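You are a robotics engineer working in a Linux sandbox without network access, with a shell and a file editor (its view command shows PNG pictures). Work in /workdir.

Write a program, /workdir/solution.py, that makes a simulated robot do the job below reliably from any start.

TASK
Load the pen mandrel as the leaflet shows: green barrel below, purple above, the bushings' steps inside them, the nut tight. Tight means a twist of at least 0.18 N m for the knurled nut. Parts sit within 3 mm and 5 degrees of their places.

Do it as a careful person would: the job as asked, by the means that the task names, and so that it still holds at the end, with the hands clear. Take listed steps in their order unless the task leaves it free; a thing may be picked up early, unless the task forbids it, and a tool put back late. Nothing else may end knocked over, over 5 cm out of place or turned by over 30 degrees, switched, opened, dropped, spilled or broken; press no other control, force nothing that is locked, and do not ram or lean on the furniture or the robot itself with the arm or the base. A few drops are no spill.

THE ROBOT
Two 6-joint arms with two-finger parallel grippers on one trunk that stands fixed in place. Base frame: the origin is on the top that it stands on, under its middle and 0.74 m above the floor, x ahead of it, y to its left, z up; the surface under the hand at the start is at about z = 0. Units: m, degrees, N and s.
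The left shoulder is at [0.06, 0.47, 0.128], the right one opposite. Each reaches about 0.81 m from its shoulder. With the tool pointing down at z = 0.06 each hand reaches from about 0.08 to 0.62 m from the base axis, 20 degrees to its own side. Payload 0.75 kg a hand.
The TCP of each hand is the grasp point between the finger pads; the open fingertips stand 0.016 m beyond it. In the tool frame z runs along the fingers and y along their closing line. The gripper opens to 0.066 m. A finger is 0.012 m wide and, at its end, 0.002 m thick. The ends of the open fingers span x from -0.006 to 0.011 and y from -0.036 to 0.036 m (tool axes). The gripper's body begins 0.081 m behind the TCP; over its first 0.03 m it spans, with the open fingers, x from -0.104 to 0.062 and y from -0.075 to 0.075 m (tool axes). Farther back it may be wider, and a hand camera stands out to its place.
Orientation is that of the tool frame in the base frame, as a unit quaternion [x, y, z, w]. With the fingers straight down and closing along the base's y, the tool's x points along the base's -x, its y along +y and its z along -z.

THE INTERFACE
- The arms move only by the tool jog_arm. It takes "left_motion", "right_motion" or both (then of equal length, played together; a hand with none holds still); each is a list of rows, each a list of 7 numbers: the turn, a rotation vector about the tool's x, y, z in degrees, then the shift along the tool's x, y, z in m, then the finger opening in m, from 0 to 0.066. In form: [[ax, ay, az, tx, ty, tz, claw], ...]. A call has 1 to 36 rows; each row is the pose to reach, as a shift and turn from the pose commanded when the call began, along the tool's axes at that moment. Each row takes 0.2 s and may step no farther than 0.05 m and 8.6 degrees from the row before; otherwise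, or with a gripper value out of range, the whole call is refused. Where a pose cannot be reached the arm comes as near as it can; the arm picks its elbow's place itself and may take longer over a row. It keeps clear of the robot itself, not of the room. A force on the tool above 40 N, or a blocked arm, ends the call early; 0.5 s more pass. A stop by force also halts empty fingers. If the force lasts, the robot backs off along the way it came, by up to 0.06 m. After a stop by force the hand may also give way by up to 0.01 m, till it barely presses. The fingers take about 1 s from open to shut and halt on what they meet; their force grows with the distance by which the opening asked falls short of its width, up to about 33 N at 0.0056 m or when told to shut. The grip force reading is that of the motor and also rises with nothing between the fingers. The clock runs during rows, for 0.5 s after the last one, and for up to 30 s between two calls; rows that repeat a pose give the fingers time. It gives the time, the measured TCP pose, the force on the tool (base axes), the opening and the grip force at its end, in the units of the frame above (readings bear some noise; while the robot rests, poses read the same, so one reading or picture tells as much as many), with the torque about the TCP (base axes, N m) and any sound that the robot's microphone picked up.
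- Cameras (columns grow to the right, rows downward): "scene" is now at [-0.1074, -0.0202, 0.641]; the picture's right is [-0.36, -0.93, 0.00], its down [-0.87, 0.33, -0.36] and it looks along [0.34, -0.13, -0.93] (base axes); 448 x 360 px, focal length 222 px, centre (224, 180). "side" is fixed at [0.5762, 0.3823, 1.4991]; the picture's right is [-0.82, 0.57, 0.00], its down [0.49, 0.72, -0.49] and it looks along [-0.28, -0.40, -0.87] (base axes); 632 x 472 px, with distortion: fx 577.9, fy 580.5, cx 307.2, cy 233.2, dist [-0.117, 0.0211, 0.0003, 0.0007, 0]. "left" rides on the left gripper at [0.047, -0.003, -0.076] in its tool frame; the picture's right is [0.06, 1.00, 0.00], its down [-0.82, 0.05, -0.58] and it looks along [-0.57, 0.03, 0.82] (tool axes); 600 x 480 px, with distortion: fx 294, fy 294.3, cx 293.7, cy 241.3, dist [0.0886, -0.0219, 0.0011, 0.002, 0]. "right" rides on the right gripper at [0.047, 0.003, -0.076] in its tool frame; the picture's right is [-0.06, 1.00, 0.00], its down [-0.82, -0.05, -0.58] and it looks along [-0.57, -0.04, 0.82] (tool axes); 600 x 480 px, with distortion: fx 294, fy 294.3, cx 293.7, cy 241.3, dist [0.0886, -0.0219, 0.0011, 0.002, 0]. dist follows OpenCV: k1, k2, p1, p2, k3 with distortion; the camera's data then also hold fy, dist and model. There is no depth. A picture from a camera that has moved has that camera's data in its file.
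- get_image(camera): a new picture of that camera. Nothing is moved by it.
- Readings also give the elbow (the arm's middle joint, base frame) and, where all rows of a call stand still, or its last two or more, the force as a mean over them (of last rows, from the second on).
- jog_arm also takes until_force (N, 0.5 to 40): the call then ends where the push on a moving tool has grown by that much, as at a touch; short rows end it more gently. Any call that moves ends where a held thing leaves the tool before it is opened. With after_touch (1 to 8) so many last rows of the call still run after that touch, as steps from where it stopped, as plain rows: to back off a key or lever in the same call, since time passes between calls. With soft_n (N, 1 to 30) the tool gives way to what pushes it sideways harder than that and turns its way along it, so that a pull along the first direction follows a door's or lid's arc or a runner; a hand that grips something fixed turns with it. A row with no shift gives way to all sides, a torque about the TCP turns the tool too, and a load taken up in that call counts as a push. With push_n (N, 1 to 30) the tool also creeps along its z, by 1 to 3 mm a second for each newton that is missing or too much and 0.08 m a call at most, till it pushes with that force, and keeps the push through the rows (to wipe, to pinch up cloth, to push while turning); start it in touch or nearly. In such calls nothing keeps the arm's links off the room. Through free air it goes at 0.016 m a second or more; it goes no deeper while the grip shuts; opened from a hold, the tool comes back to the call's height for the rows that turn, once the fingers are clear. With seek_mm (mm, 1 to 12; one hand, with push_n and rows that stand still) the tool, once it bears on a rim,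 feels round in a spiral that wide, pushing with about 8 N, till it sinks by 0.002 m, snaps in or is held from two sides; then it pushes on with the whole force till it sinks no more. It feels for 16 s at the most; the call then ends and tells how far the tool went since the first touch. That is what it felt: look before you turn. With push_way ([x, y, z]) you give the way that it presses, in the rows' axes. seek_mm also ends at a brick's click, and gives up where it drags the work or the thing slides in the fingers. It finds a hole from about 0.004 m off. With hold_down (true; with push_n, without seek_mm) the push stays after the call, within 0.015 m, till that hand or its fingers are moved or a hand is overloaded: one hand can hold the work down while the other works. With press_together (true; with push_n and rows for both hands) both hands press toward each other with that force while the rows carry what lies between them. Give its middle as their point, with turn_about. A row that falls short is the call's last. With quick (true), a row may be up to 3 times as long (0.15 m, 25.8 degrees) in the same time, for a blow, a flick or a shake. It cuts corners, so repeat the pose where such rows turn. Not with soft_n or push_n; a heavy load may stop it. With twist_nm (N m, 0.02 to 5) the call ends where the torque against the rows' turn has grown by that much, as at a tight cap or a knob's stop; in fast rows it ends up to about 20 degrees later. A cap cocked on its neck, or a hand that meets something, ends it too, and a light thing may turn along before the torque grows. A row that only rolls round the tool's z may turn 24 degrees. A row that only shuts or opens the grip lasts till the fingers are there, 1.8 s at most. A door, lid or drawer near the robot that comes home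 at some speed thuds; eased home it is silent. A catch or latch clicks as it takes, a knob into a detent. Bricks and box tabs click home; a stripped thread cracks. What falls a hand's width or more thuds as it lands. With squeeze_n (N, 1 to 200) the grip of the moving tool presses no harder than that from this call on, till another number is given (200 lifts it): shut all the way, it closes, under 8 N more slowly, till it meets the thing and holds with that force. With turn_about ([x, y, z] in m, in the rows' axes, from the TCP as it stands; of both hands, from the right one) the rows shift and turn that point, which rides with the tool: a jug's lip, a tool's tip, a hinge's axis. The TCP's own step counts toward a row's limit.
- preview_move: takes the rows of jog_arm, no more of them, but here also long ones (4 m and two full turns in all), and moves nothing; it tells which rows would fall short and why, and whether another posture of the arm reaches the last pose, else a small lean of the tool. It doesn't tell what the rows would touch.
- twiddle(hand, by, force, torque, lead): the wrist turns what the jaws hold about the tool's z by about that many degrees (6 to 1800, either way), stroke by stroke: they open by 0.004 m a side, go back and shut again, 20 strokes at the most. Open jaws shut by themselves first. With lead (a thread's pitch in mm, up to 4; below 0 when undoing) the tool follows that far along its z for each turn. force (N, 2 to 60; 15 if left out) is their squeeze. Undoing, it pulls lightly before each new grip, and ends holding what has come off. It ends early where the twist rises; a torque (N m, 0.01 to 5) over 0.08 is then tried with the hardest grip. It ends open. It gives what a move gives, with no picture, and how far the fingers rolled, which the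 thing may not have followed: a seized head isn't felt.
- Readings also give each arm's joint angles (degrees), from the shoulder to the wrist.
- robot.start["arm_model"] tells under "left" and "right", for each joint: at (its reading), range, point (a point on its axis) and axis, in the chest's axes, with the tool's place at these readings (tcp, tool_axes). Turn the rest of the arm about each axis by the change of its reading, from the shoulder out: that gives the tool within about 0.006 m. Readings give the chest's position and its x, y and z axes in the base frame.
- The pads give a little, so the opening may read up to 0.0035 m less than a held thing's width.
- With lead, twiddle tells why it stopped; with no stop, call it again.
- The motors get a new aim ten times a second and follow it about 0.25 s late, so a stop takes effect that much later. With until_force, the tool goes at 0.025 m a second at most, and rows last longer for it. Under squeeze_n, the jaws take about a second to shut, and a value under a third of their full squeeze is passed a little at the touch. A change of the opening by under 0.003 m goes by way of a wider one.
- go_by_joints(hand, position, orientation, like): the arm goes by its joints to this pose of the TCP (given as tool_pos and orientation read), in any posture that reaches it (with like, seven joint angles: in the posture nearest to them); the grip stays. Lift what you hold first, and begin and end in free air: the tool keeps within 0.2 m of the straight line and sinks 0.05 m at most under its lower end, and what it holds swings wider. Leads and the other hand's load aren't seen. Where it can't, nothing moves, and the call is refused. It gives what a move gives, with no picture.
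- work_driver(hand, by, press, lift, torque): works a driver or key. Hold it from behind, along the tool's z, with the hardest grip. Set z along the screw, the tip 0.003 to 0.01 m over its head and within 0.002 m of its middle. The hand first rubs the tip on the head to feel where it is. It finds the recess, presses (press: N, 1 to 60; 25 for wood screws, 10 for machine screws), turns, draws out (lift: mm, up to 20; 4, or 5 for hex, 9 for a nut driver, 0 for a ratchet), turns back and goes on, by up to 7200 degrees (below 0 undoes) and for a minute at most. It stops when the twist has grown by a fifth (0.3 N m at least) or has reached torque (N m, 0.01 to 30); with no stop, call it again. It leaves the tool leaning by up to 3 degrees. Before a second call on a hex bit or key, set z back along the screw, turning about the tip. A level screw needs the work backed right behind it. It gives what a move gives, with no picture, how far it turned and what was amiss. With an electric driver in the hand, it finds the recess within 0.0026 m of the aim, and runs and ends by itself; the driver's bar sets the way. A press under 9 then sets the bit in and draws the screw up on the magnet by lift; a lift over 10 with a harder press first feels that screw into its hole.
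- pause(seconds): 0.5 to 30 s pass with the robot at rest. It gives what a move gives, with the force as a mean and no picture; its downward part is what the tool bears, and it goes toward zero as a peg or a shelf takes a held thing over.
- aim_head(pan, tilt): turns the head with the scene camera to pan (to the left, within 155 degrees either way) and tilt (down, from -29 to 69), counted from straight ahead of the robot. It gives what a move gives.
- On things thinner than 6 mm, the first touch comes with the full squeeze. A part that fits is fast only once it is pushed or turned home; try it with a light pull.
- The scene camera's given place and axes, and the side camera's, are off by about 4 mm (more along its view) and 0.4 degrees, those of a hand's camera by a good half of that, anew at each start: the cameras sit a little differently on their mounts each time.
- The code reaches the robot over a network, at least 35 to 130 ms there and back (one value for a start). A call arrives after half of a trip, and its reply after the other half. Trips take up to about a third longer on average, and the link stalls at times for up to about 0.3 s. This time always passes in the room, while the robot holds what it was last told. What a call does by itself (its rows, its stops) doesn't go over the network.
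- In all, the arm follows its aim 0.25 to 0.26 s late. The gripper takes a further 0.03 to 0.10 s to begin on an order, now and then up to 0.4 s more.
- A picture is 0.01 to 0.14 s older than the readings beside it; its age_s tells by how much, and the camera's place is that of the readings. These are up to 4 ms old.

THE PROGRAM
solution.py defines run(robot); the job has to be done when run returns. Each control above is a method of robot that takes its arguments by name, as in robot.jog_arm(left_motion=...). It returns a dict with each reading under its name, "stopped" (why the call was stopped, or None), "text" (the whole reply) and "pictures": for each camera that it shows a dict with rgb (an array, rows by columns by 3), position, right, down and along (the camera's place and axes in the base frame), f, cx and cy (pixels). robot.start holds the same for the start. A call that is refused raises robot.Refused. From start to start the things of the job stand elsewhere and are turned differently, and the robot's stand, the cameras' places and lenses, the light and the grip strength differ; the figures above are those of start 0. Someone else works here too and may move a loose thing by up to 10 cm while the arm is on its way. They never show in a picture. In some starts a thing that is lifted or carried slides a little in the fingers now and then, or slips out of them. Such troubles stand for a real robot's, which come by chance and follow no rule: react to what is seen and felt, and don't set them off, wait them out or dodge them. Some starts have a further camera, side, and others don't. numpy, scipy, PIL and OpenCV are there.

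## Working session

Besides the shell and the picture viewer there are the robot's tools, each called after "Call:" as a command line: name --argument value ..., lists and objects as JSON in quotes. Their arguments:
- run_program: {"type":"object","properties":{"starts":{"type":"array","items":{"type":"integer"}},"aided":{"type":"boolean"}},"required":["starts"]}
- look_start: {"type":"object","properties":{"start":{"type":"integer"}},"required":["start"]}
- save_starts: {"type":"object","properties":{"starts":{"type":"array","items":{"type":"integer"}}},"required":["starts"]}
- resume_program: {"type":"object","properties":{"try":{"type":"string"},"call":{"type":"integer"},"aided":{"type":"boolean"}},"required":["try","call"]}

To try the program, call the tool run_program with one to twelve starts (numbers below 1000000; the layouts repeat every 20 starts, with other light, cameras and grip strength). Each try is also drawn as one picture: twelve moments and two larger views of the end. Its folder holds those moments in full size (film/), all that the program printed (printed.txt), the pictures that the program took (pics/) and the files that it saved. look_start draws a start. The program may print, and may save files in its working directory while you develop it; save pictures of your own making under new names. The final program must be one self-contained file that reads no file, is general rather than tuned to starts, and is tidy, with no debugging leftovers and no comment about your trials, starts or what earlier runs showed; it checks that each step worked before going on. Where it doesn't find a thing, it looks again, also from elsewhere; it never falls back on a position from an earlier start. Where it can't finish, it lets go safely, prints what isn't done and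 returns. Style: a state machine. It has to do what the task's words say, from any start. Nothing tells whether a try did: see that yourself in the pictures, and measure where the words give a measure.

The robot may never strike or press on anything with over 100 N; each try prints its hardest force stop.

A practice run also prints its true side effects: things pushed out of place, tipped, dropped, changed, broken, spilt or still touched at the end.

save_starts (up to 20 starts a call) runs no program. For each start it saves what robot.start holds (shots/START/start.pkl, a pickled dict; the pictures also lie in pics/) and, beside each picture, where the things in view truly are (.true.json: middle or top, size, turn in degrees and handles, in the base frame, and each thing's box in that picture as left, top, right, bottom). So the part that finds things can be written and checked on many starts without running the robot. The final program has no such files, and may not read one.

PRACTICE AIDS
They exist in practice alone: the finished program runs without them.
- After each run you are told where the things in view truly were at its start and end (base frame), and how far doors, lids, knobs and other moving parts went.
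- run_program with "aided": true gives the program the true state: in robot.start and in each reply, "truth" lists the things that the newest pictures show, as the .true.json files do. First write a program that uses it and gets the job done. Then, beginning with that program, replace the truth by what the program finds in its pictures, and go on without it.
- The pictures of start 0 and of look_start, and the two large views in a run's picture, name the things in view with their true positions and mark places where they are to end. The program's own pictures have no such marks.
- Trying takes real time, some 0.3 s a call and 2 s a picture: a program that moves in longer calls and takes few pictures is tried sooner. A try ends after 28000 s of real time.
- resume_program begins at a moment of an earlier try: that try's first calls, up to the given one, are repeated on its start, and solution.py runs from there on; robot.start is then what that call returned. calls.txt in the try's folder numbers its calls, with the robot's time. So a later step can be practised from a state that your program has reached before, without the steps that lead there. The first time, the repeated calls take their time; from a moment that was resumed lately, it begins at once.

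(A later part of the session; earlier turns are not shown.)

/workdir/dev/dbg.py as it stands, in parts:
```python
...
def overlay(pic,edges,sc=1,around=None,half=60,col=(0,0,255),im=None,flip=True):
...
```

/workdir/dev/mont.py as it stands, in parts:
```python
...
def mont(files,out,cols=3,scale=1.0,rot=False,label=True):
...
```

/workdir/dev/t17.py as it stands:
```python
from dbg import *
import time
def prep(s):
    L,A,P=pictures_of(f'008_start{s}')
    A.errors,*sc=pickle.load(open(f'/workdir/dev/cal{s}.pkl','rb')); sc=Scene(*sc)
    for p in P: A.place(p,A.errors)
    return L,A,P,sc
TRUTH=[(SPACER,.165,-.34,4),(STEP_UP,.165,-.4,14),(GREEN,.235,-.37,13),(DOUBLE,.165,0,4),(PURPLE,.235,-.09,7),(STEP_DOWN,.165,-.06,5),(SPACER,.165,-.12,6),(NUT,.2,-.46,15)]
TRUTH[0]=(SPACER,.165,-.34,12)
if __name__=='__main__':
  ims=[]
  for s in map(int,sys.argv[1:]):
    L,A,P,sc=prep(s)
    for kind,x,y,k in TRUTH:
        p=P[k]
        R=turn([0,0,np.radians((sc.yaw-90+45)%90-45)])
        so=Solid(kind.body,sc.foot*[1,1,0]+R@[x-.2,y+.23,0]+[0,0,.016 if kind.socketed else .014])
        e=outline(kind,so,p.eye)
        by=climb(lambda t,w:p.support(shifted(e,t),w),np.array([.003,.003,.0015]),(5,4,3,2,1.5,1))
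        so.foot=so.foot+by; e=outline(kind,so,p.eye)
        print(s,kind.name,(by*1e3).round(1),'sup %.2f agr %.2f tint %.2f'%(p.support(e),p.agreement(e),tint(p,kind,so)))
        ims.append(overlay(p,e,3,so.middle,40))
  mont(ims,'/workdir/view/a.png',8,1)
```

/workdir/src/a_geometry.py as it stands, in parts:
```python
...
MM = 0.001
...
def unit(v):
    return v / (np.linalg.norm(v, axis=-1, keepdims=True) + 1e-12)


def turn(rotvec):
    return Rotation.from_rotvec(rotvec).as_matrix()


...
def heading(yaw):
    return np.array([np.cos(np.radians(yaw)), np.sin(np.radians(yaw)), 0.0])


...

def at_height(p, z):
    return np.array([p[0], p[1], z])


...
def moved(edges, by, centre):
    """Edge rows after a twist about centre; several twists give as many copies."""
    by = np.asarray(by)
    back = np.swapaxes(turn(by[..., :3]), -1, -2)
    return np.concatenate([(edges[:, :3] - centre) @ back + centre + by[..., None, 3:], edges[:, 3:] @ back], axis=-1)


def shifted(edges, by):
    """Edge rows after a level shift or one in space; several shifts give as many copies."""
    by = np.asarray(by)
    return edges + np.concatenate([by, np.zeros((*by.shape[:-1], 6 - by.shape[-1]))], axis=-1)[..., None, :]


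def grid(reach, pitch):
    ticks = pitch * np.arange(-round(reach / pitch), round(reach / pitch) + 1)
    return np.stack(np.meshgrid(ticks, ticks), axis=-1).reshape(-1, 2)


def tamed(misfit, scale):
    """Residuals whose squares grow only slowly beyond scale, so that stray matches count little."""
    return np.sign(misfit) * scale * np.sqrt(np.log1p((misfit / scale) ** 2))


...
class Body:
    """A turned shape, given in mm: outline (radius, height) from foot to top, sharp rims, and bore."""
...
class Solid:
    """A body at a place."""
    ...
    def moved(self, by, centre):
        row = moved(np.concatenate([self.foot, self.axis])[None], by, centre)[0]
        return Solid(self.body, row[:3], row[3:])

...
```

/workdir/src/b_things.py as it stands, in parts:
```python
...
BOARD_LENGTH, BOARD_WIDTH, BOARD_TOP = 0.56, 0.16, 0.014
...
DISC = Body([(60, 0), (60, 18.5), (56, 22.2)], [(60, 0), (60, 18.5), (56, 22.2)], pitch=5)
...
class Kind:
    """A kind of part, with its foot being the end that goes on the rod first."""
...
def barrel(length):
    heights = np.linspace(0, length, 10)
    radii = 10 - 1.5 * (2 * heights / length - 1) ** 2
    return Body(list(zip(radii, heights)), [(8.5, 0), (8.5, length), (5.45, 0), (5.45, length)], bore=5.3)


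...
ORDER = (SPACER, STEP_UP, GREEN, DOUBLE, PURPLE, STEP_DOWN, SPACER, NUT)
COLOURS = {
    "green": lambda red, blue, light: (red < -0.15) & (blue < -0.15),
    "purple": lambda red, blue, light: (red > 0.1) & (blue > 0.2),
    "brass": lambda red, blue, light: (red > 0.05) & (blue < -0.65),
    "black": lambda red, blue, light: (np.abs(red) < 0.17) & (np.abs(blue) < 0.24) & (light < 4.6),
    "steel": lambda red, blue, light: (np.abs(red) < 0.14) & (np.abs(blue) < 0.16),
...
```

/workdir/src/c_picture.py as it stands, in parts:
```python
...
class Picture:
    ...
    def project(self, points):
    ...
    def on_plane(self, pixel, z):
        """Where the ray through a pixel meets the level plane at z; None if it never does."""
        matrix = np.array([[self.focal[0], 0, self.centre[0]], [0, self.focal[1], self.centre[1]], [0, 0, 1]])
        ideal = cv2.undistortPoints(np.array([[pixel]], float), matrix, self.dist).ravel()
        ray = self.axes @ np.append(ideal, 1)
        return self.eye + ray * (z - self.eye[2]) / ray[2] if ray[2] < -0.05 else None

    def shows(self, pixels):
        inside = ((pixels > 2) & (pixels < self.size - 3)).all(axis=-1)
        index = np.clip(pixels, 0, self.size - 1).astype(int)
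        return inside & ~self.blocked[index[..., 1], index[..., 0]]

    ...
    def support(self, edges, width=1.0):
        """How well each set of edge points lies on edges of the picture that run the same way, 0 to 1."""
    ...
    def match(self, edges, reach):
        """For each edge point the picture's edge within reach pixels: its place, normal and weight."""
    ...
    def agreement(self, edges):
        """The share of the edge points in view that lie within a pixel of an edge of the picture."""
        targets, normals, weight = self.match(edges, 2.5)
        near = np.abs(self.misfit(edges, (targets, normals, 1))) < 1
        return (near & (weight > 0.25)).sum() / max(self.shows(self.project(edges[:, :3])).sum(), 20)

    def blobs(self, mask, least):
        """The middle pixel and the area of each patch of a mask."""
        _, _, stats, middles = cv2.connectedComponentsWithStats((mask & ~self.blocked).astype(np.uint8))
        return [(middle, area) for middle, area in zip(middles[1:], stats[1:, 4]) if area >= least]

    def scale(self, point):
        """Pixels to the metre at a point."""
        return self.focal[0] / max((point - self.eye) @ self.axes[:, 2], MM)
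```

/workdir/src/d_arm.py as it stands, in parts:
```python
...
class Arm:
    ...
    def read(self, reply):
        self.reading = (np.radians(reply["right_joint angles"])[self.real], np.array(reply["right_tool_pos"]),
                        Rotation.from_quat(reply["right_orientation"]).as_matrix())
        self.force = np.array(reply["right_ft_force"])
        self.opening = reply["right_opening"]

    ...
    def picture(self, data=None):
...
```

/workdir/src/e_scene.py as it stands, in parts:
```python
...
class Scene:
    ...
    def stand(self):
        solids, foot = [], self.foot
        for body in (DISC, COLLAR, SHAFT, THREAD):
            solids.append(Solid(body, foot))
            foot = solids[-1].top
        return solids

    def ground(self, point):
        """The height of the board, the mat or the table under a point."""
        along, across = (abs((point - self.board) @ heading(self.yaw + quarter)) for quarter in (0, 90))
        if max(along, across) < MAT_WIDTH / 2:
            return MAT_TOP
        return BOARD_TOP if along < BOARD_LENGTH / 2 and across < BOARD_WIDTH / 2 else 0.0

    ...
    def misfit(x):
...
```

View /workdir/view/a.png

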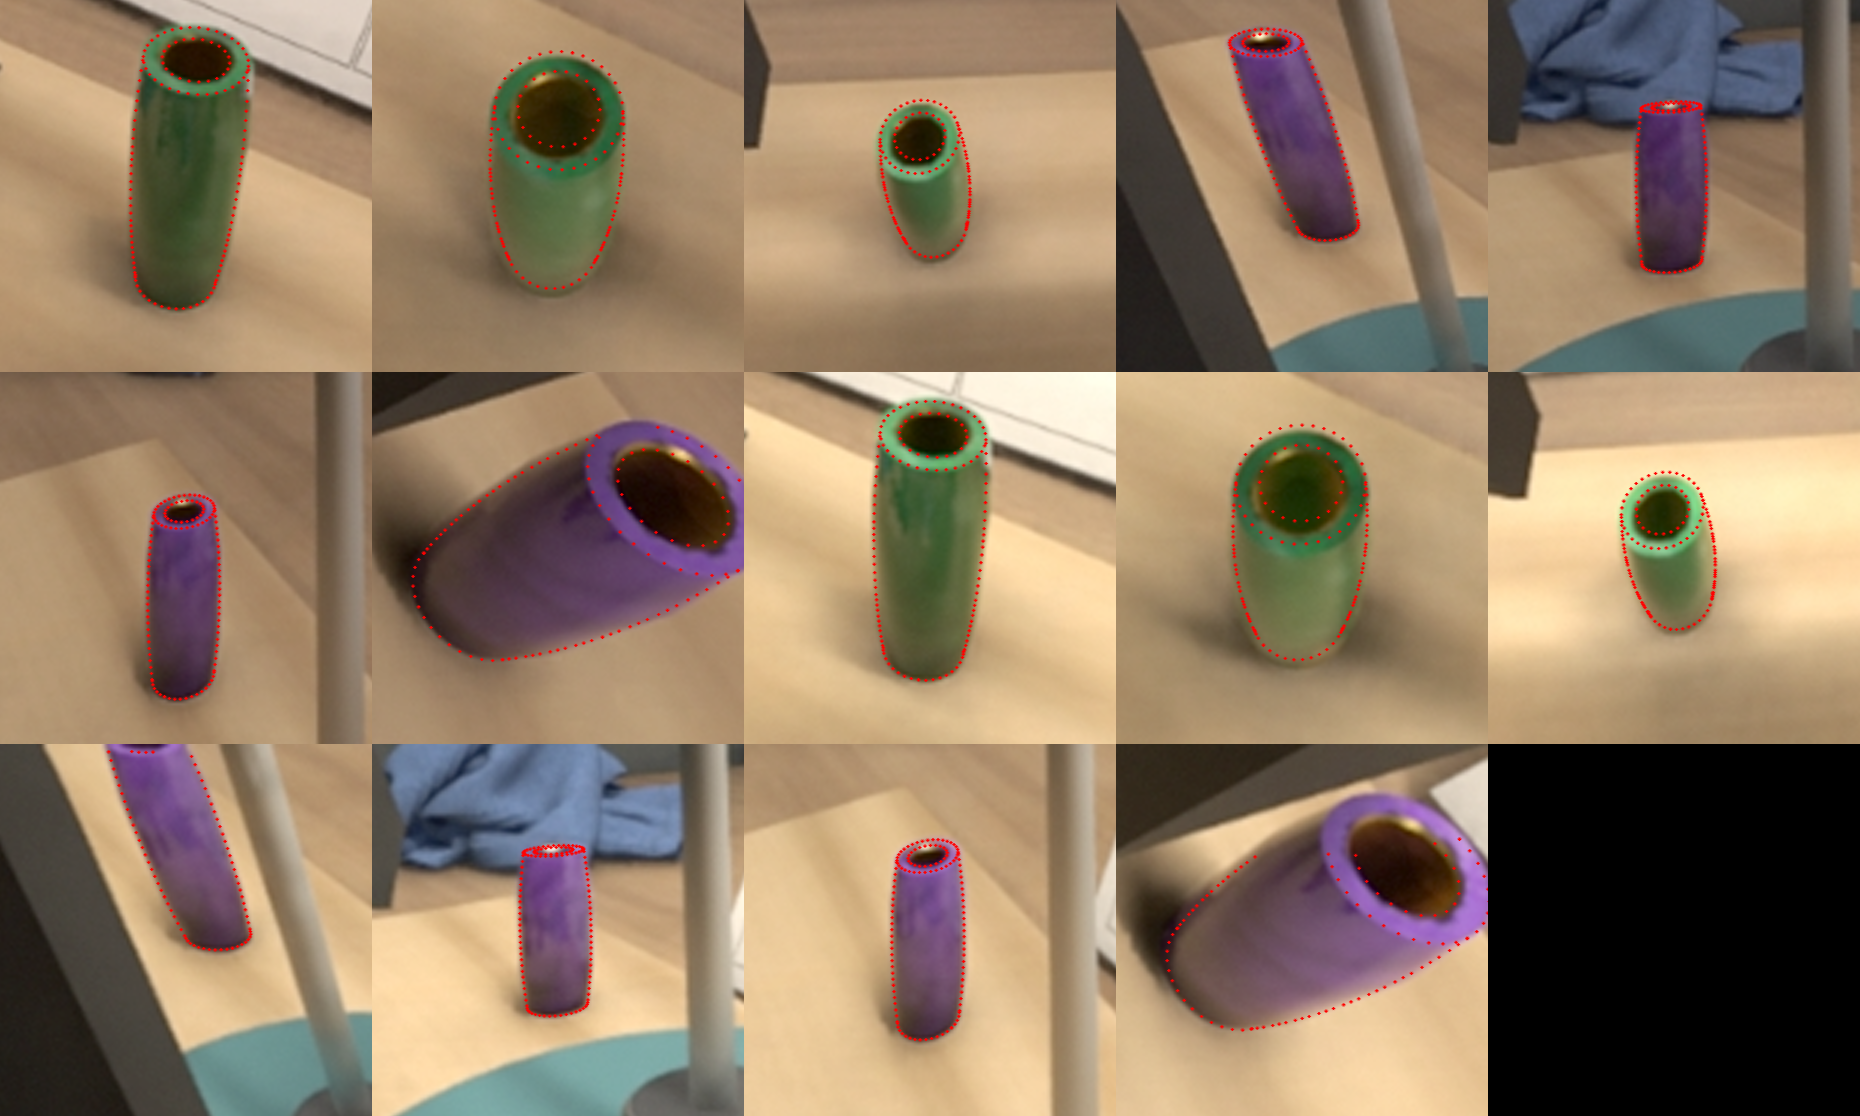

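```bash
cd /workdir && cat > src/f_parts.py <<'E'


# ---------------------------------------------------------------- the parts

@dataclass(eq=False)
class Part:
    kind: Kind
    solid: Solid


def outline(kind, solid, eye, others=()):
    """The visible edges of a loose part; a step that it stands on is taken to be in its socket."""
    edges = solid.edges(eye, others)
    if kind.socketed and solid.axis[2] > 0.9:
        edges = edges[(edges[:, :3] - solid.foot) @ solid.axis > STEP - 0.1 * MM]
    return edges


def tint(picture, kind, solid):
    """The share of the part's patch in the picture that has the part's colour."""
    across = unit(np.cross(solid.axis, picture.eye - solid.foot))
    points = np.array([solid.foot + solid.axis * solid.body.length * height + across * solid.body.radius * side
                       for height in np.linspace(0.4, 1, 7) for side in np.linspace(-0.8, 0.8, 7)])
    pixels = picture.project(points)
    pixels = np.round(pixels[picture.shows(pixels)]).astype(int)
    values = (plane[pixels[:, 1], pixels[:, 0]] for plane in (picture.red, picture.blue, picture.light))
    return COLOURS[kind.colour](*values).sum() / max(len(pixels), 20)


def in_view(picture, solid):
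    return picture.shows(picture.project(np.array([solid.foot, solid.middle, solid.top]))).all()


def refine(picture, edges, centre, ways, start=None):
    """The twist about centre that lays edges on the picture's: a sum of the given ways, each of its likely size."""
    x = np.zeros(len(ways)) if start is None else start
    for reach in (3, 2, 1.5):
        matches = picture.match(moved(edges, x @ ways, centre), reach)
        x = least_squares(lambda x: np.append(tamed(picture.misfit(moved(edges, x @ ways, centre), matches), 0.6), x),
                          x, ftol=1e-4).x
    return x @ ways


def shifts_along(*directions):
    return np.hstack([np.zeros((len(directions), 3)), directions])


def turns_about(*directions):
    return np.hstack([np.radians(directions), np.zeros((len(directions), 3))])


def locate(picture, kind, solid, reach):
    """The part where the picture shows it, within reach of where it is expected, and how well it fits."""
    pitch = 1 / picture.scale(solid.middle)
    for span, width in ((reach, max(1.0, reach / pitch / 16)), (3 * pitch, 1.0)):
        shifts = grid(span, width * pitch)
        merit = picture.support(shifted(outline(kind, solid, picture.eye), shifts), width)
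        solid = Solid(solid.body, solid.foot + [*shifts[merit.argmax()], 0], solid.axis)
    ways = shifts_along(*np.diag([3, 3, 0.7]) * MM)
    solid = solid.moved(refine(picture, outline(kind, solid, picture.eye), solid.middle, ways), solid.middle)
    return solid, picture.support(outline(kind, solid, picture.eye))
E
cat > dev/t18.py <<'E'
from t17 import *
D=[prep(s) for s in (2,14,3)]
def test(kind,views,show=None):
  out=[]
  for L,A,P,sc in D:
    for x,y,ks in views:
      for k in ks:
        p=P[k]
        R=turn([0,0,np.radians((sc.yaw-90+45)%90-45)])
        so=Solid(kind.body,sc.foot*[1,1,0]+R@[x-.2,y+.23,0]+[0,0,.016 if kind.socketed else .014])
        s2,m=locate(p,kind,so,.005); e=outline(kind,s2,p.eye)
        out.append((m,p.agreement(e),*(s2.foot-so.foot)*1e3))
        if show is not None: show.append(overlay(p,e,3,so.middle,50))
  return np.array(out)
def bar(length,re,rm,rb):
    heights = np.linspace(0, length, 10)
    radii = rm - (rm-re) * (2 * heights / length - 1) ** 2
    return Body(list(zip(radii, heights)), [(re, 0), (re, length), (rb, 0), (rb, length)], bore=5.3)
GV=[(.235,-.37,(14,13,11))]; PV=[(.235,-.09,(10,7,5))]
ims=[]; print(test(GREEN,GV,ims).round(2)); print(test(PURPLE,PV,ims).round(2)); mont(ims,'/workdir/view/a.png',6,1)
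for re,rm,rb in ((8.5,10,5.45),(8.5,10.3,5.45),(8.5,10.6,5.45),(8.2,10.3,5.45),(8.8,10.3,5.45),(8.5,10.3,5.2),(8.5,10.3,5.7)):
    print(re,rm,rb,test(Kind('g',bar(54,re,rm,rb),'green',0),GV).mean(0)[:2],test(Kind('g',bar(44,re,rm,rb),'green',0),PV).mean(0)[:2])
E
cd dev; time python t18.py
```

```text
[[ 0.78  0.93 -0.69 -0.52  1.33]
 [ 0.62  0.82 -0.19 -0.62  0.84]
 [ 0.73  0.85 -0.32 -0.41  0.84]
 [ 0.81  0.97 -0.42 -0.28  1.28]
 [ 0.62  0.79  0.09 -0.22  1.02]
 [ 0.78  0.9  -0.22 -0.52  0.54]
 [ 0.8   0.96  0.07 -0.03  1.2 ]
 [ 0.61  0.77  0.59  0.11  0.97]
 [ 0.74  0.93 -0.41 -0.42  0.84]]
[[ 0.62  0.83 -0.33  1.66  0.04]
 [ 0.63  0.68 -0.02  0.12  1.34]
 [ 0.68  0.7  -0.01 -0.15  1.34]
 [ 0.62  0.8   0.82  2.3   0.26]
 [ 0.64  0.66 -0.31  0.13  1.32]
 [ 0.68  0.67  0.01  0.4   0.76]
 [ 0.67  0.94  0.04  1.22  0.07]
 [ 0.64  0.7   0.22  1.08  1.59]
 [ 0.69  0.74  0.53  1.43  1.17]]
8.5 10 5.45 [0.7222 0.879 ] [0.6538 0.746 ]
8.5 10.3 5.45 [0.7183 0.8682] [0.6528 0.7796]
8.5 10.6 5.45 [0.7095 0.8283] [0.6431 0.7521]
8.2 10.3 5.45 [0.6959 0.737 ] [0.6119 0.7048]
8.8 10.3 5.45 [0.7179 0.8814] [0.6692 0.8513]
8.5 10.3 5.2 [0.7112 0.8371] [0.6479 0.7727]
8.5 10.3 5.7 [0.7213 0.8575] [0.656  0.7896]
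real	0m22.454s
user	0m20.369s
sys	0m1.423s
```

View /workdir/view/a.png

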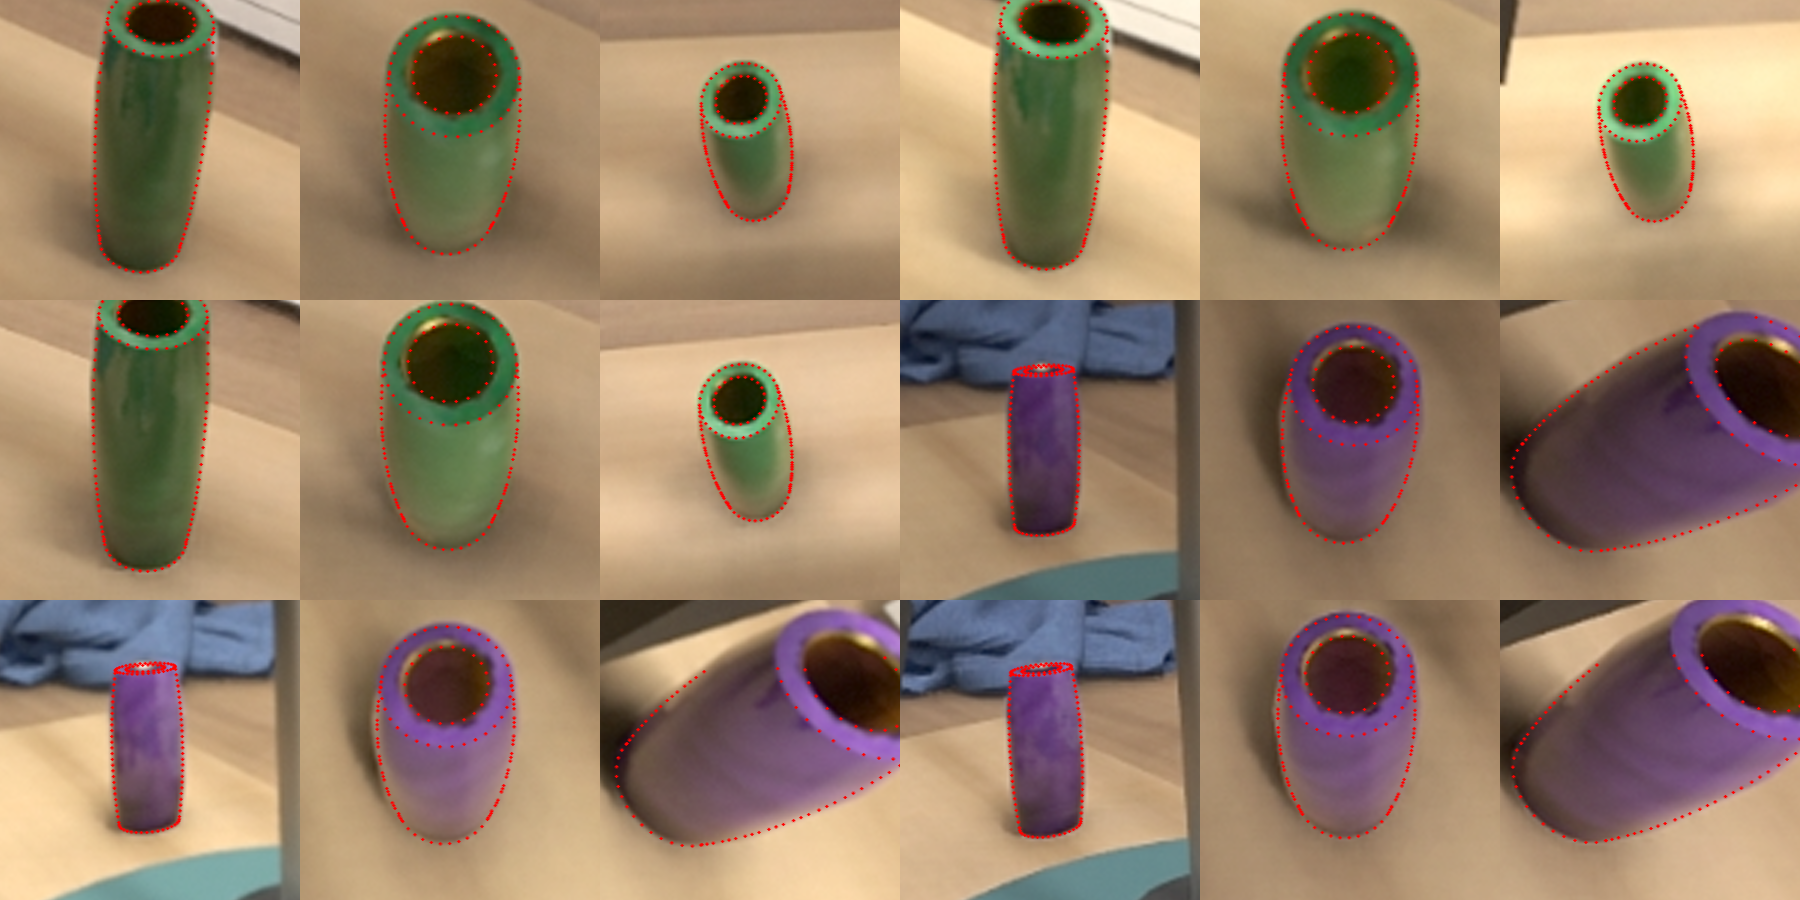

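```bash
cd /workdir && python - <<'E'
s=open('src/b_things.py').read()
s=s.replace("radii = 10 - 1.5 * (2","radii = 10.2 - 1.5 * (2").replace("[(8.5, 0), (8.5, length), (5.45, 0), (5.45, length)]","[(8.7, 0), (8.7, length), (5.55, 0), (5.55, length)]")
open('src/b_things.py','w').write(s)
E
cat >> src/f_parts.py <<'E'


def standing(kind, point, scene):
    return Solid(kind.body, at_height(point, scene.ground(point) + 2 * MM * kind.socketed))


def guesses(pictures, scene, kinds):
    """A part for each small patch that has its colour and lies on the board or near it."""
    found = []
    for picture in pictures:
        for colour, test in COLOURS.items():
            mask = ndimage.binary_closing(test(picture.red, picture.blue, picture.light), iterations=2)
            for pixel, area in picture.blobs(ndimage.binary_opening(mask), 10):
                for kind in (kind for kind in kinds if kind.colour == colour):
                    point = picture.on_plane(pixel, BOARD_TOP + 0.7 * kind.body.length)
                    if point is None or not scene.surrounds(point):
                        continue
                    known = any(part.kind is kind and apart(part.solid.foot, point) < 5 * MM for part in found)
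                    if not known and 20 < area / (picture.scale(point) * MM) ** 2 < 2500:
                        found.append(Part(kind, standing(kind, point, scene)))
    return found


def weigh(pictures, part, others):
    """Shifts a guess to where the pictures together support it best; tells how well they do."""
    shifts, votes, weights = grid(10 * MM, 0.8 * MM), [], []
    side = round(len(shifts) ** 0.5)
    pictures = [picture for picture in pictures if in_view(picture, part.solid)]
    for picture in pictures:
        edges = outline(part.kind, part.solid, picture.eye, others)
        if len(edges) > 20:
            merit = picture.support(shifted(edges[::len(edges) // 100 + 1], shifts)).reshape(side, side)
            votes.append(0.3 * merit + 0.7 * ndimage.maximum_filter(merit, 3))
            weights.append(picture.scale(part.solid.middle))
    if len(votes) < 2:
        return 0.0
    merit = np.average(votes, axis=0, weights=weights).ravel()
    part.solid.foot = part.solid.foot + [*shifts[merit.argmax()], 0]
    colour = np.mean([tint(picture, part.kind, part.solid) for picture in pictures])
    return merit.max() * min(1.0, 0.5 + colour / 0.6)


def find_parts(pictures, scene, wanted):
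    """As many of the wanted parts as at least two pictures agree on."""
    rated = [(weigh(pictures, part, scene.stand()), part) for part in guesses(pictures, scene, set(wanted))]
    found = []
    for merit, part in sorted(rated, key=lambda item: -item[0]):
        free = all(apart(part.solid.foot, other.solid.foot) > 14 * MM for other in found)
        if merit > 0.4 and free and sum(other.kind is part.kind for other in found) < wanted.count(part.kind):
            found.append(part)
    return found
E
python - <<'E'
s=open('/workdir/src/a_geometry.py').read()
s=s.replace('''def at_height(p, z):''','''def apart(a, b):
    """The level distance between two points."""
    return float(np.linalg.norm((a - b)[:2]))


def at_height(p, z):''')
open('/workdir/src/a_geometry.py','w').write(s)
s=open('/workdir/src/e_scene.py').read()
s=s.replace('''    def ground(self, point):
        """The height of the board, the mat or the table under a point."""
        along, across = (abs((point - self.board) @ heading(self.yaw + quarter)) for quarter in (0, 90))
''','''    def off_middle(self, point):
        return [abs((point - self.board) @ heading(self.yaw + quarter)) for quarter in (0, 90)]

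    def surrounds(self, point):
        """Whether a part could stand at this point: on the board or near it, and beside the mandrel's base."""
        along, across = self.off_middle(point)
        return max(along - BOARD_LENGTH / 2, across - BOARD_WIDTH / 2) < 0.1 and apart(point, self.foot) > DISC.radius

    def ground(self, point):
        """The height of the board, the mat or the table under a point."""
        along, across = self.off_middle(point)
''')
open('/workdir/src/e_scene.py','w').write(s)
E
cat > dev/t19.py <<'E'
from t17 import *
for s in map(int,sys.argv[1:]):
    L,A,P,sc=prep(s); pics=[P[k] for k in (0,1,2,3,9,11)]
    t=time.time()
    G=guesses(pics,sc,set(ORDER)); t1=time.time()
    rated=sorted([(weigh(pics,g,sc.stand()),g) for g in G],key=lambda i:-i[0])
    print(s,len(G),round(t1-t,1),round(time.time()-t1,1))
    seen=[]
    for m,g in rated:
        if m<.3 or any(k is g.kind and apart(f,g.solid.foot)<.003 for k,f in seen): continue
        seen.append((g.kind,g.solid.foot))
        f=g.solid.foot-sc.foot+[.2,-.23,.016]
        ok=any(k is g.kind and np.hypot(x-f[0],y-f[1])<.005 for k,x,y,_ in TRUTH)
        print('   %.2f'%m,g.kind.name,f.round(3),'OK' if ok else '')
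E
cd dev; export OMP_NUM_THREADS=1; python t19.py 1 2 3 > o1 & python t19.py 6 14 16 > o2; wait; cat o1 o2
```

```text
1 138 1.1 17.4
   0.76 knurled nut [ 0.2   -0.461  0.014] OK
   0.75 green barrel [ 0.235 -0.37   0.014] OK
   0.73 lower end bushing [ 0.165 -0.401  0.014] OK
   0.71 black spacer [ 0.164 -0.34   0.014] OK
   0.69 black spacer [ 0.165 -0.12   0.014] OK
   0.69 purple barrel [ 0.236 -0.089  0.014] OK
   0.62 upper end bushing [ 0.165 -0.059  0.016] OK
   0.62 double bushing [0.166 0.001 0.016] OK
   0.60 upper end bushing [ 0.164 -0.399  0.016] 
   0.57 double bushing [ 0.165 -0.401  0.016] 
   0.54 upper end bushing [0.166 0.001 0.016] 
   0.52 double bushing [ 0.165 -0.06   0.016] 
   0.51 black spacer [ 0.165 -0.399  0.014] 
   0.50 black spacer [ 0.166 -0.402  0.014] 
   0.50 lower end bushing [ 0.165 -0.119  0.014] 
   0.49 upper end bushing [ 0.166 -0.121  0.016] 
   0.48 upper end bushing [ 0.167 -0.34   0.016] 
   0.46 lower end bushing [0.167 0.006 0.014] 
   0.46 purple barrel [ 0.235 -0.093  0.014] OK
   0.46 lower end bushing [ 0.167 -0.341  0.014] 
   0.45 double bushing [ 0.167 -0.121  0.016] 
   0.45 lower end bushing [ 0.166 -0.058  0.014] 
   0.44 black spacer [ 0.165 -0.057  0.014] 
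   0.44 double bushing [ 0.167 -0.34   0.016] 
   0.41 black spacer [0.166 0.005 0.014] 
   0.36 black spacer [ 0.321 -0.225  0.   ] 
   0.36 upper end bushing [ 0.165 -0.055  0.016] OK
   0.36 black spacer [ 0.319 -0.246  0.   ] 
   0.33 lower end bushing [ 0.165 -0.054  0.014] 
   0.32 black spacer [ 0.321 -0.108  0.   ] 
2 72 1.2 9.7
   0.78 knurled nut [ 0.198 -0.461  0.014] OK
   0.76 green barrel [ 0.234 -0.371  0.014] OK
   0.73 black spacer [ 0.164 -0.34   0.014] OK
   0.72 black spacer [ 0.166 -0.119  0.014] OK
   0.68 purple barrel [ 0.237 -0.09   0.014] OK
   0.66 lower end bushing [ 0.163 -0.401  0.014] OK
   0.60 double bushing [0.168 0.001 0.016] OK
   0.59 upper end bushing [ 0.163 -0.399  0.016] 
   0.55 upper end bushing [ 0.167 -0.06   0.016] OK
   0.53 double bushing [ 0.163 -0.395  0.016] 
   0.53 upper end bushing [0.167 0.001 0.016] 
   0.50 lower end bushing [ 0.167 -0.119  0.014] 
   0.49 double bushing [ 0.166 -0.059  0.016] 
   0.49 black spacer [ 0.164 -0.401  0.014] 
   0.49 upper end bushing [ 0.168 -0.12   0.016] 
   0.49 upper end bushing [ 0.167 -0.339  0.016] 
   0.48 black spacer [0.167 0.004 0.014] 
   0.46 lower end bushing [ 0.166 -0.34   0.014] 
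   0.46 lower end bushing [0.167 0.007 0.014] 
   0.46 double bushing [ 0.167 -0.339  0.016] 
   0.45 double bushing [ 0.167 -0.117  0.016] 
   0.45 purple barrel [ 0.236 -0.094  0.014] OK
   0.43 black spacer [ 0.166 -0.056  0.014] 
   0.43 lower end bushing [ 0.168 -0.058  0.014] 
   0.41 upper end bushing [ 0.167 -0.055  0.016] 
   0.40 black spacer [ 0.336 -0.288  0.   ] 
   0.39 black spacer [ 0.335 -0.308  0.   ] 
   0.37 lower end bushing [ 0.166 -0.054  0.014] 
   0.37 black spacer [ 0.337 -0.171  0.   ] 
3 73 1.2 8.3
   0.79 knurled nut [ 0.199 -0.461  0.014] OK
   0.78 green barrel [ 0.235 -0.371  0.014] OK
   0.76 black spacer [ 0.164 -0.34   0.014] OK
   0.74 black spacer [ 0.165 -0.12   0.014] OK
   0.72 lower end bushing [ 0.164 -0.4    0.014] OK
   0.70 purple barrel [ 0.236 -0.09   0.014] OK
   0.63 upper end bushing [ 0.166 -0.06   0.016] OK
   0.63 double bushing [0.165 0.001 0.016] OK
   0.62 double bushing [ 0.166 -0.059  0.016] 
   0.60 upper end bushing [ 0.164 -0.4    0.016] 
   0.57 double bushing [ 0.164 -0.4    0.016] 
   0.56 upper end bushing [0.166 0.002 0.016] 
   0.55 lower end bushing [ 0.166 -0.058  0.014] 
   0.52 black spacer [ 0.165 -0.058  0.014] 
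   0.52 upper end bushing [ 0.167 -0.12   0.016] 
   0.51 upper end bushing [ 0.167 -0.341  0.016] 
   0.51 lower end bushing [ 0.165 -0.119  0.014] 
   0.50 knurled nut [ 0.197 -0.453  0.014] 
   0.50 lower end bushing [0.167 0.005 0.014] 
   0.49 lower end bushing [ 0.167 -0.34   0.014] 
   0.48 double bushing [ 0.167 -0.34   0.016] 
   0.47 double bushing [ 0.168 -0.12   0.016] 
   0.45 black spacer [0.165 0.006 0.014] 
   0.45 purple barrel [ 0.235 -0.094  0.014] OK
   0.41 black spacer [ 0.165 -0.398  0.014] 
   0.40 black spacer [ 0.359 -0.24   0.   ] 
   0.39 black spacer [ 0.356 -0.262  0.   ] 
   0.39 upper end bushing [ 0.165 -0.055  0.016] OK
   0.37 lower end bushing [ 0.163 -0.054  0.014] 
   0.36 black spacer [ 0.166 -0.054  0.014] 
6 210 1.5 30.3
   0.78 green barrel [ 0.237 -0.37   0.014] OK
   0.76 knurled nut [ 0.202 -0.461  0.014] OK
   0.72 black spacer [ 0.164 -0.119  0.014] OK
   0.72 black spacer [ 0.166 -0.341  0.014] OK
   0.69 purple barrel [ 0.235 -0.089  0.014] OK
   0.64 lower end bushing [ 0.167 -0.401  0.014] OK
   0.63 upper end bushing [ 0.163 -0.059  0.016] OK
   0.61 double bushing [0.162 0.003 0.016] OK
   0.57 upper end bushing [0.162 0.004 0.016] 
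   0.57 upper end bushing [ 0.166 -0.401  0.016] 
   0.57 lower end bushing [0.162 0.006 0.014] 
   0.57 black spacer [ 0.163 -0.058  0.014] 
   0.57 lower end bushing [ 0.163 -0.057  0.014] 
   0.56 double bushing [ 0.163 -0.059  0.016] 
   0.54 upper end bushing [ 0.166 -0.12   0.016] 
   0.54 double bushing [ 0.166 -0.399  0.016] 
   0.53 black spacer [ 0.167 -0.4    0.014] 
   0.52 upper end bushing [ 0.165 -0.342  0.016] 
   0.52 lower end bushing [ 0.164 -0.119  0.014] 
   0.51 double bushing [ 0.166 -0.119  0.016] 
   0.50 lower end bushing [ 0.167 -0.34   0.014] 
   0.49 double bushing [ 0.168 -0.339  0.016] 
   0.47 lower end bushing [0.162 0.009 0.014] 
   0.44 black spacer [0.162 0.006 0.014] 
   0.33 purple barrel [ 0.234 -0.094  0.014] OK
   0.32 black spacer [ 0.37  -0.151  0.   ] 
   0.30 upper end bushing [0.163 0.01  0.016] 
14 93 1.1 12.3
   0.80 green barrel [ 0.233 -0.371  0.014] OK
   0.78 knurled nut [ 0.197 -0.462  0.014] OK
   0.78 black spacer [ 0.164 -0.34   0.014] OK
   0.75 purple barrel [ 0.237 -0.09   0.014] OK
   0.74 black spacer [ 0.167 -0.119  0.014] OK
   0.72 lower end bushing [ 0.162 -0.4    0.014] OK
   0.66 upper end bushing [ 0.167 -0.059  0.016] OK
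   0.64 upper end bushing [ 0.162 -0.399  0.016] 
   0.62 double bushing [0.168 0.001 0.016] OK
   0.58 double bushing [ 0.162 -0.399  0.016] 
   0.56 upper end bushing [ 0.165 -0.341  0.016] 
   0.56 upper end bushing [0.169 0.002 0.016] 
   0.55 double bushing [ 0.167 -0.059  0.016] 
   0.52 lower end bushing [ 0.165 -0.341  0.014] 
   0.52 upper end bushing [ 0.169 -0.12   0.016] 
   0.52 lower end bushing [ 0.167 -0.119  0.014] 
   0.51 double bushing [ 0.165 -0.342  0.016] 
   0.51 knurled nut [ 0.194 -0.452  0.014] 
   0.51 lower end bushing [0.168 0.007 0.014] 
   0.48 double bushing [ 0.168 -0.12   0.016] 
   0.47 black spacer [ 0.167 -0.058  0.014] 
   0.44 lower end bushing [ 0.169 -0.058  0.014] 
   0.44 upper end bushing [ 0.167 -0.055  0.016] 
   0.43 purple barrel [ 0.237 -0.095  0.014] OK
   0.42 lower end bushing [ 0.165 -0.056  0.014] 
   0.41 black spacer [ 0.32  -0.247  0.   ] 
   0.40 black spacer [0.167 0.008 0.014] 
   0.37 black spacer [ 0.166 -0.053  0.014] 
   0.34 double bushing [ 0.196 -0.45   0.016] 
   0.33 lower end bushing [ 0.199 -0.451  0.014] 
16 65 1.2 7.8
   0.73 black spacer [ 0.166 -0.341  0.014] OK
   0.72 black spacer [ 0.164 -0.12   0.014] OK
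   0.69 purple barrel [ 0.235 -0.089  0.014] OK
   0.63 double bushing [0.164 0.001 0.016] OK
   0.61 lower end bushing [ 0.166 -0.401  0.014] OK
   0.58 upper end bushing [0.164 0.001 0.016] 
   0.57 upper end bushing [ 0.164 -0.06   0.016] OK
   0.53 double bushing [ 0.165 -0.397  0.016] 
   0.52 double bushing [ 0.165 -0.06   0.016] 
   0.51 black spacer [ 0.165 -0.059  0.014] 
   0.51 lower end bushing [0.164 0.006 0.014] 
   0.51 upper end bushing [ 0.167 -0.121  0.016] 
   0.51 lower end bushing [ 0.164 -0.058  0.014] 
   0.49 lower end bushing [ 0.166 -0.119  0.014] 
   0.48 upper end bushing [ 0.168 -0.34   0.016] 
   0.48 upper end bushing [ 0.166 -0.396  0.016] 
   0.47 double bushing [ 0.167 -0.12   0.016] 
   0.47 double bushing [ 0.164 -0.342  0.016] 
   0.46 lower end bushing [ 0.168 -0.34   0.014] 
   0.45 black spacer [ 0.166 -0.399  0.014] 
   0.42 black spacer [0.164 0.004 0.014] 
   0.41 black spacer [ 0.356 -0.285  0.   ] 
   0.41 black spacer [ 0.347 -0.167  0.   ] 
   0.34 lower end bushing [0.164 0.009 0.014] 
   0.32 black spacer [ 0.343 -0.168  0.   ] 
```

```bash
cd /workdir/dev && cat > t20.py <<'E'
from t17 import *
L,A,P,sc=prep(16)
ims=[]
for k in (0,11,3):
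    p=P[k]; im=p.rgb[...,::-1].copy(); ims.append(im[::-1,::-1].copy())
    m=np.zeros_like(im)
    for (c,t),col in zip(COLOURS.items(),[(0,255,0),(255,0,255),(0,255,255),(255,0,0),(0,0,255)]):
        m[t(p.red,p.blue,p.light)]|=np.array(col,np.uint8)
    ims.append(m[::-1,::-1].copy())
mont(ims,'/workdir/view/a.png',2,1)
for s in (1,2,3,6,14,16):
  L,A,P,sc=prep(s)
  for (kind,x,y,_),ks in zip([TRUTH[i] for i in (1,3,5,0)],[(14,12),(4,6),(5,6),(12,13)]):
    R=turn([0,0,np.radians((sc.yaw-90+45)%90-45)]); f=sc.foot*[1,1,0]+R@[x-.2,y+.23,0]
    row=[]
    for k2 in (STEP_UP,DOUBLE,STEP_DOWN,SPACER):
        part=Part(k2,standing(k2,f,sc)); m=weigh([P[k] for k in ks],part,[])
        r=[locate(P[k],k2,part.solid,.006) for k in ks]
        ag=[P[k].agreement(outline(k2,so,P[k].eye)) for k,(so,_) in zip(ks,r)]
        row.append('%s%.2f (%.2f %.2f|%.2f %.2f d%.0f)'%('*' if k2 is kind else ' ',m,r[0][1],r[1][1],*ag,apart(r[0][0].foot,r[1][0].foot)*1e3))
    print(s,*row)
E
python t20.py
```

```text
1 *0.64 (0.54 0.74|0.74 0.68 d0)  0.50 (0.54 0.65|0.69 0.49 d3)  0.51 (0.49 0.55|0.59 0.49 d3)  0.40 (0.35 0.46|0.37 0.46 d1)
1  0.37 (0.51 0.25|0.51 0.37 d8) *0.50 (0.56 0.51|0.65 0.76 d2)  0.43 (0.47 0.37|0.50 0.52 d1)  0.41 (0.46 0.38|0.52 0.44 d2)
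1  0.41 (0.57 0.32|0.54 0.43 d4)  0.43 (0.48 0.32|0.52 0.37 d1) *0.48 (0.59 0.42|0.57 0.72 d1)  0.42 (0.48 0.36|0.45 0.41 d1)
1  0.32 (0.34 0.34|0.38 0.34 d1)  0.28 (0.37 0.34|0.33 0.34 d5)  0.29 (0.37 0.30|0.40 0.41 d8) *0.67 (0.65 0.68|0.64 0.75 d0)
2 *0.66 (0.60 0.77|0.79 0.76 d0)  0.52 (0.57 0.67|0.70 0.54 d3)  0.51 (0.52 0.58|0.68 0.50 d2)  0.40 (0.33 0.49|0.31 0.38 d1)
2  0.35 (0.43 0.23|0.53 0.39 d6) *0.49 (0.55 0.49|0.70 0.72 d2)  0.37 (0.47 0.37|0.51 0.53 d2)  0.39 (0.38 0.36|0.41 0.55 d1)
2  0.38 (0.49 0.36|0.48 0.51 d4)  0.42 (0.51 0.33|0.60 0.42 d1) *0.50 (0.62 0.42|0.74 0.74 d1)  0.39 (0.46 0.35|0.52 0.40 d4)
2  0.35 (0.33 0.33|0.34 0.35 d3)  0.33 (0.36 0.41|0.34 0.39 d5)  0.34 (0.38 0.40|0.46 0.47 d8) *0.69 (0.68 0.73|0.56 0.79 d1)
3 *0.64 (0.52 0.74|0.77 0.80 d1)  0.43 (0.53 0.59|0.70 0.55 d4)  0.46 (0.51 0.51|0.67 0.51 d3)  0.32 (0.35 0.41|0.47 0.36 d2)
3  0.38 (0.45 0.27|0.56 0.49 d9) *0.47 (0.56 0.41|0.73 0.66 d3)  0.42 (0.53 0.32|0.56 0.49 d3)  0.41 (0.46 0.35|0.59 0.48 d2)
3  0.40 (0.51 0.37|0.52 0.56 d4)  0.44 (0.50 0.36|0.53 0.46 d1) *0.53 (0.60 0.45|0.73 0.79 d1)  0.42 (0.50 0.37|0.44 0.46 d3)
3  0.36 (0.35 0.41|0.38 0.41 d2)  0.34 (0.37 0.42|0.40 0.36 d5)  0.36 (0.36 0.40|0.44 0.36 d3) *0.71 (0.67 0.78|0.69 0.80 d0)
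6 *0.68 (0.55 0.80|0.80 0.79 d1)  0.47 (0.58 0.67|0.72 0.61 d3)  0.52 (0.51 0.55|0.62 0.53 d4)  0.36 (0.37 0.42|0.49 0.36 d2)
6  0.37 (0.48 0.38|0.53 0.58 d9) *0.51 (0.57 0.59|0.77 0.75 d2)  0.47 (0.50 0.44|0.51 0.58 d0)  0.43 (0.51 0.35|0.49 0.47 d2)
6  0.40 (0.50 0.34|0.52 0.50 d3)  0.44 (0.49 0.35|0.52 0.49 d0) *0.51 (0.60 0.41|0.71 0.69 d1)  0.43 (0.47 0.42|0.52 0.51 d1)
6  0.35 (0.36 0.36|0.42 0.39 d6)  0.33 (0.39 0.40|0.38 0.35 d6)  0.36 (0.37 0.39|0.39 0.35 d2) *0.70 (0.67 0.74|0.67 0.71 d1)
14 *0.62 (0.50 0.75|0.88 0.77 d1)  0.43 (0.50 0.59|0.73 0.48 d4)  0.47 (0.46 0.55|0.66 0.54 d4)  0.32 (0.30 0.44|0.45 0.36 d3)
14  0.36 (0.51 0.23|0.52 0.32 d5) *0.38 (0.61 0.52|0.66 0.72 d2)  0.31 (0.52 0.39|0.61 0.57 d2)  0.41 (0.50 0.37|0.51 0.40 d4)
14  0.42 (0.51 0.39|0.51 0.56 d4)  0.43 (0.50 0.38|0.56 0.50 d1) *0.52 (0.65 0.43|0.75 0.63 d2)  0.47 (0.47 0.43|0.44 0.60 d3)
14  0.38 (0.35 0.40|0.42 0.39 d1)  0.35 (0.39 0.46|0.40 0.33 d5)  0.37 (0.38 0.43|0.44 0.42 d8) *0.72 (0.68 0.78|0.67 0.77 d0)
16 *0.64 (0.56 0.73|0.75 0.79 d1)  0.45 (0.54 0.60|0.65 0.66 d3)  0.48 (0.49 0.50|0.64 0.39 d2)  0.36 (0.35 0.43|0.45 0.36 d3)
16  0.35 (0.46 0.33|0.47 0.51 d9) *0.50 (0.51 0.57|0.66 0.88 d2)  0.44 (0.46 0.45|0.57 0.71 d1)  0.39 (0.39 0.37|0.41 0.39 d1)
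16  0.37 (0.43 0.32|0.56 0.49 d4)  0.41 (0.47 0.32|0.59 0.43 d1) *0.47 (0.54 0.37|0.74 0.73 d1)  0.37 (0.41 0.34|0.44 0.41 d2)
16  0.00 (0.36 0.41|0.38 0.45 d6)  0.00 (0.36 0.40|0.38 0.42 d5)  0.00 (0.36 0.51|0.38 0.54 d9) *0.00 (0.66 0.78|0.64 0.93 d1)
```

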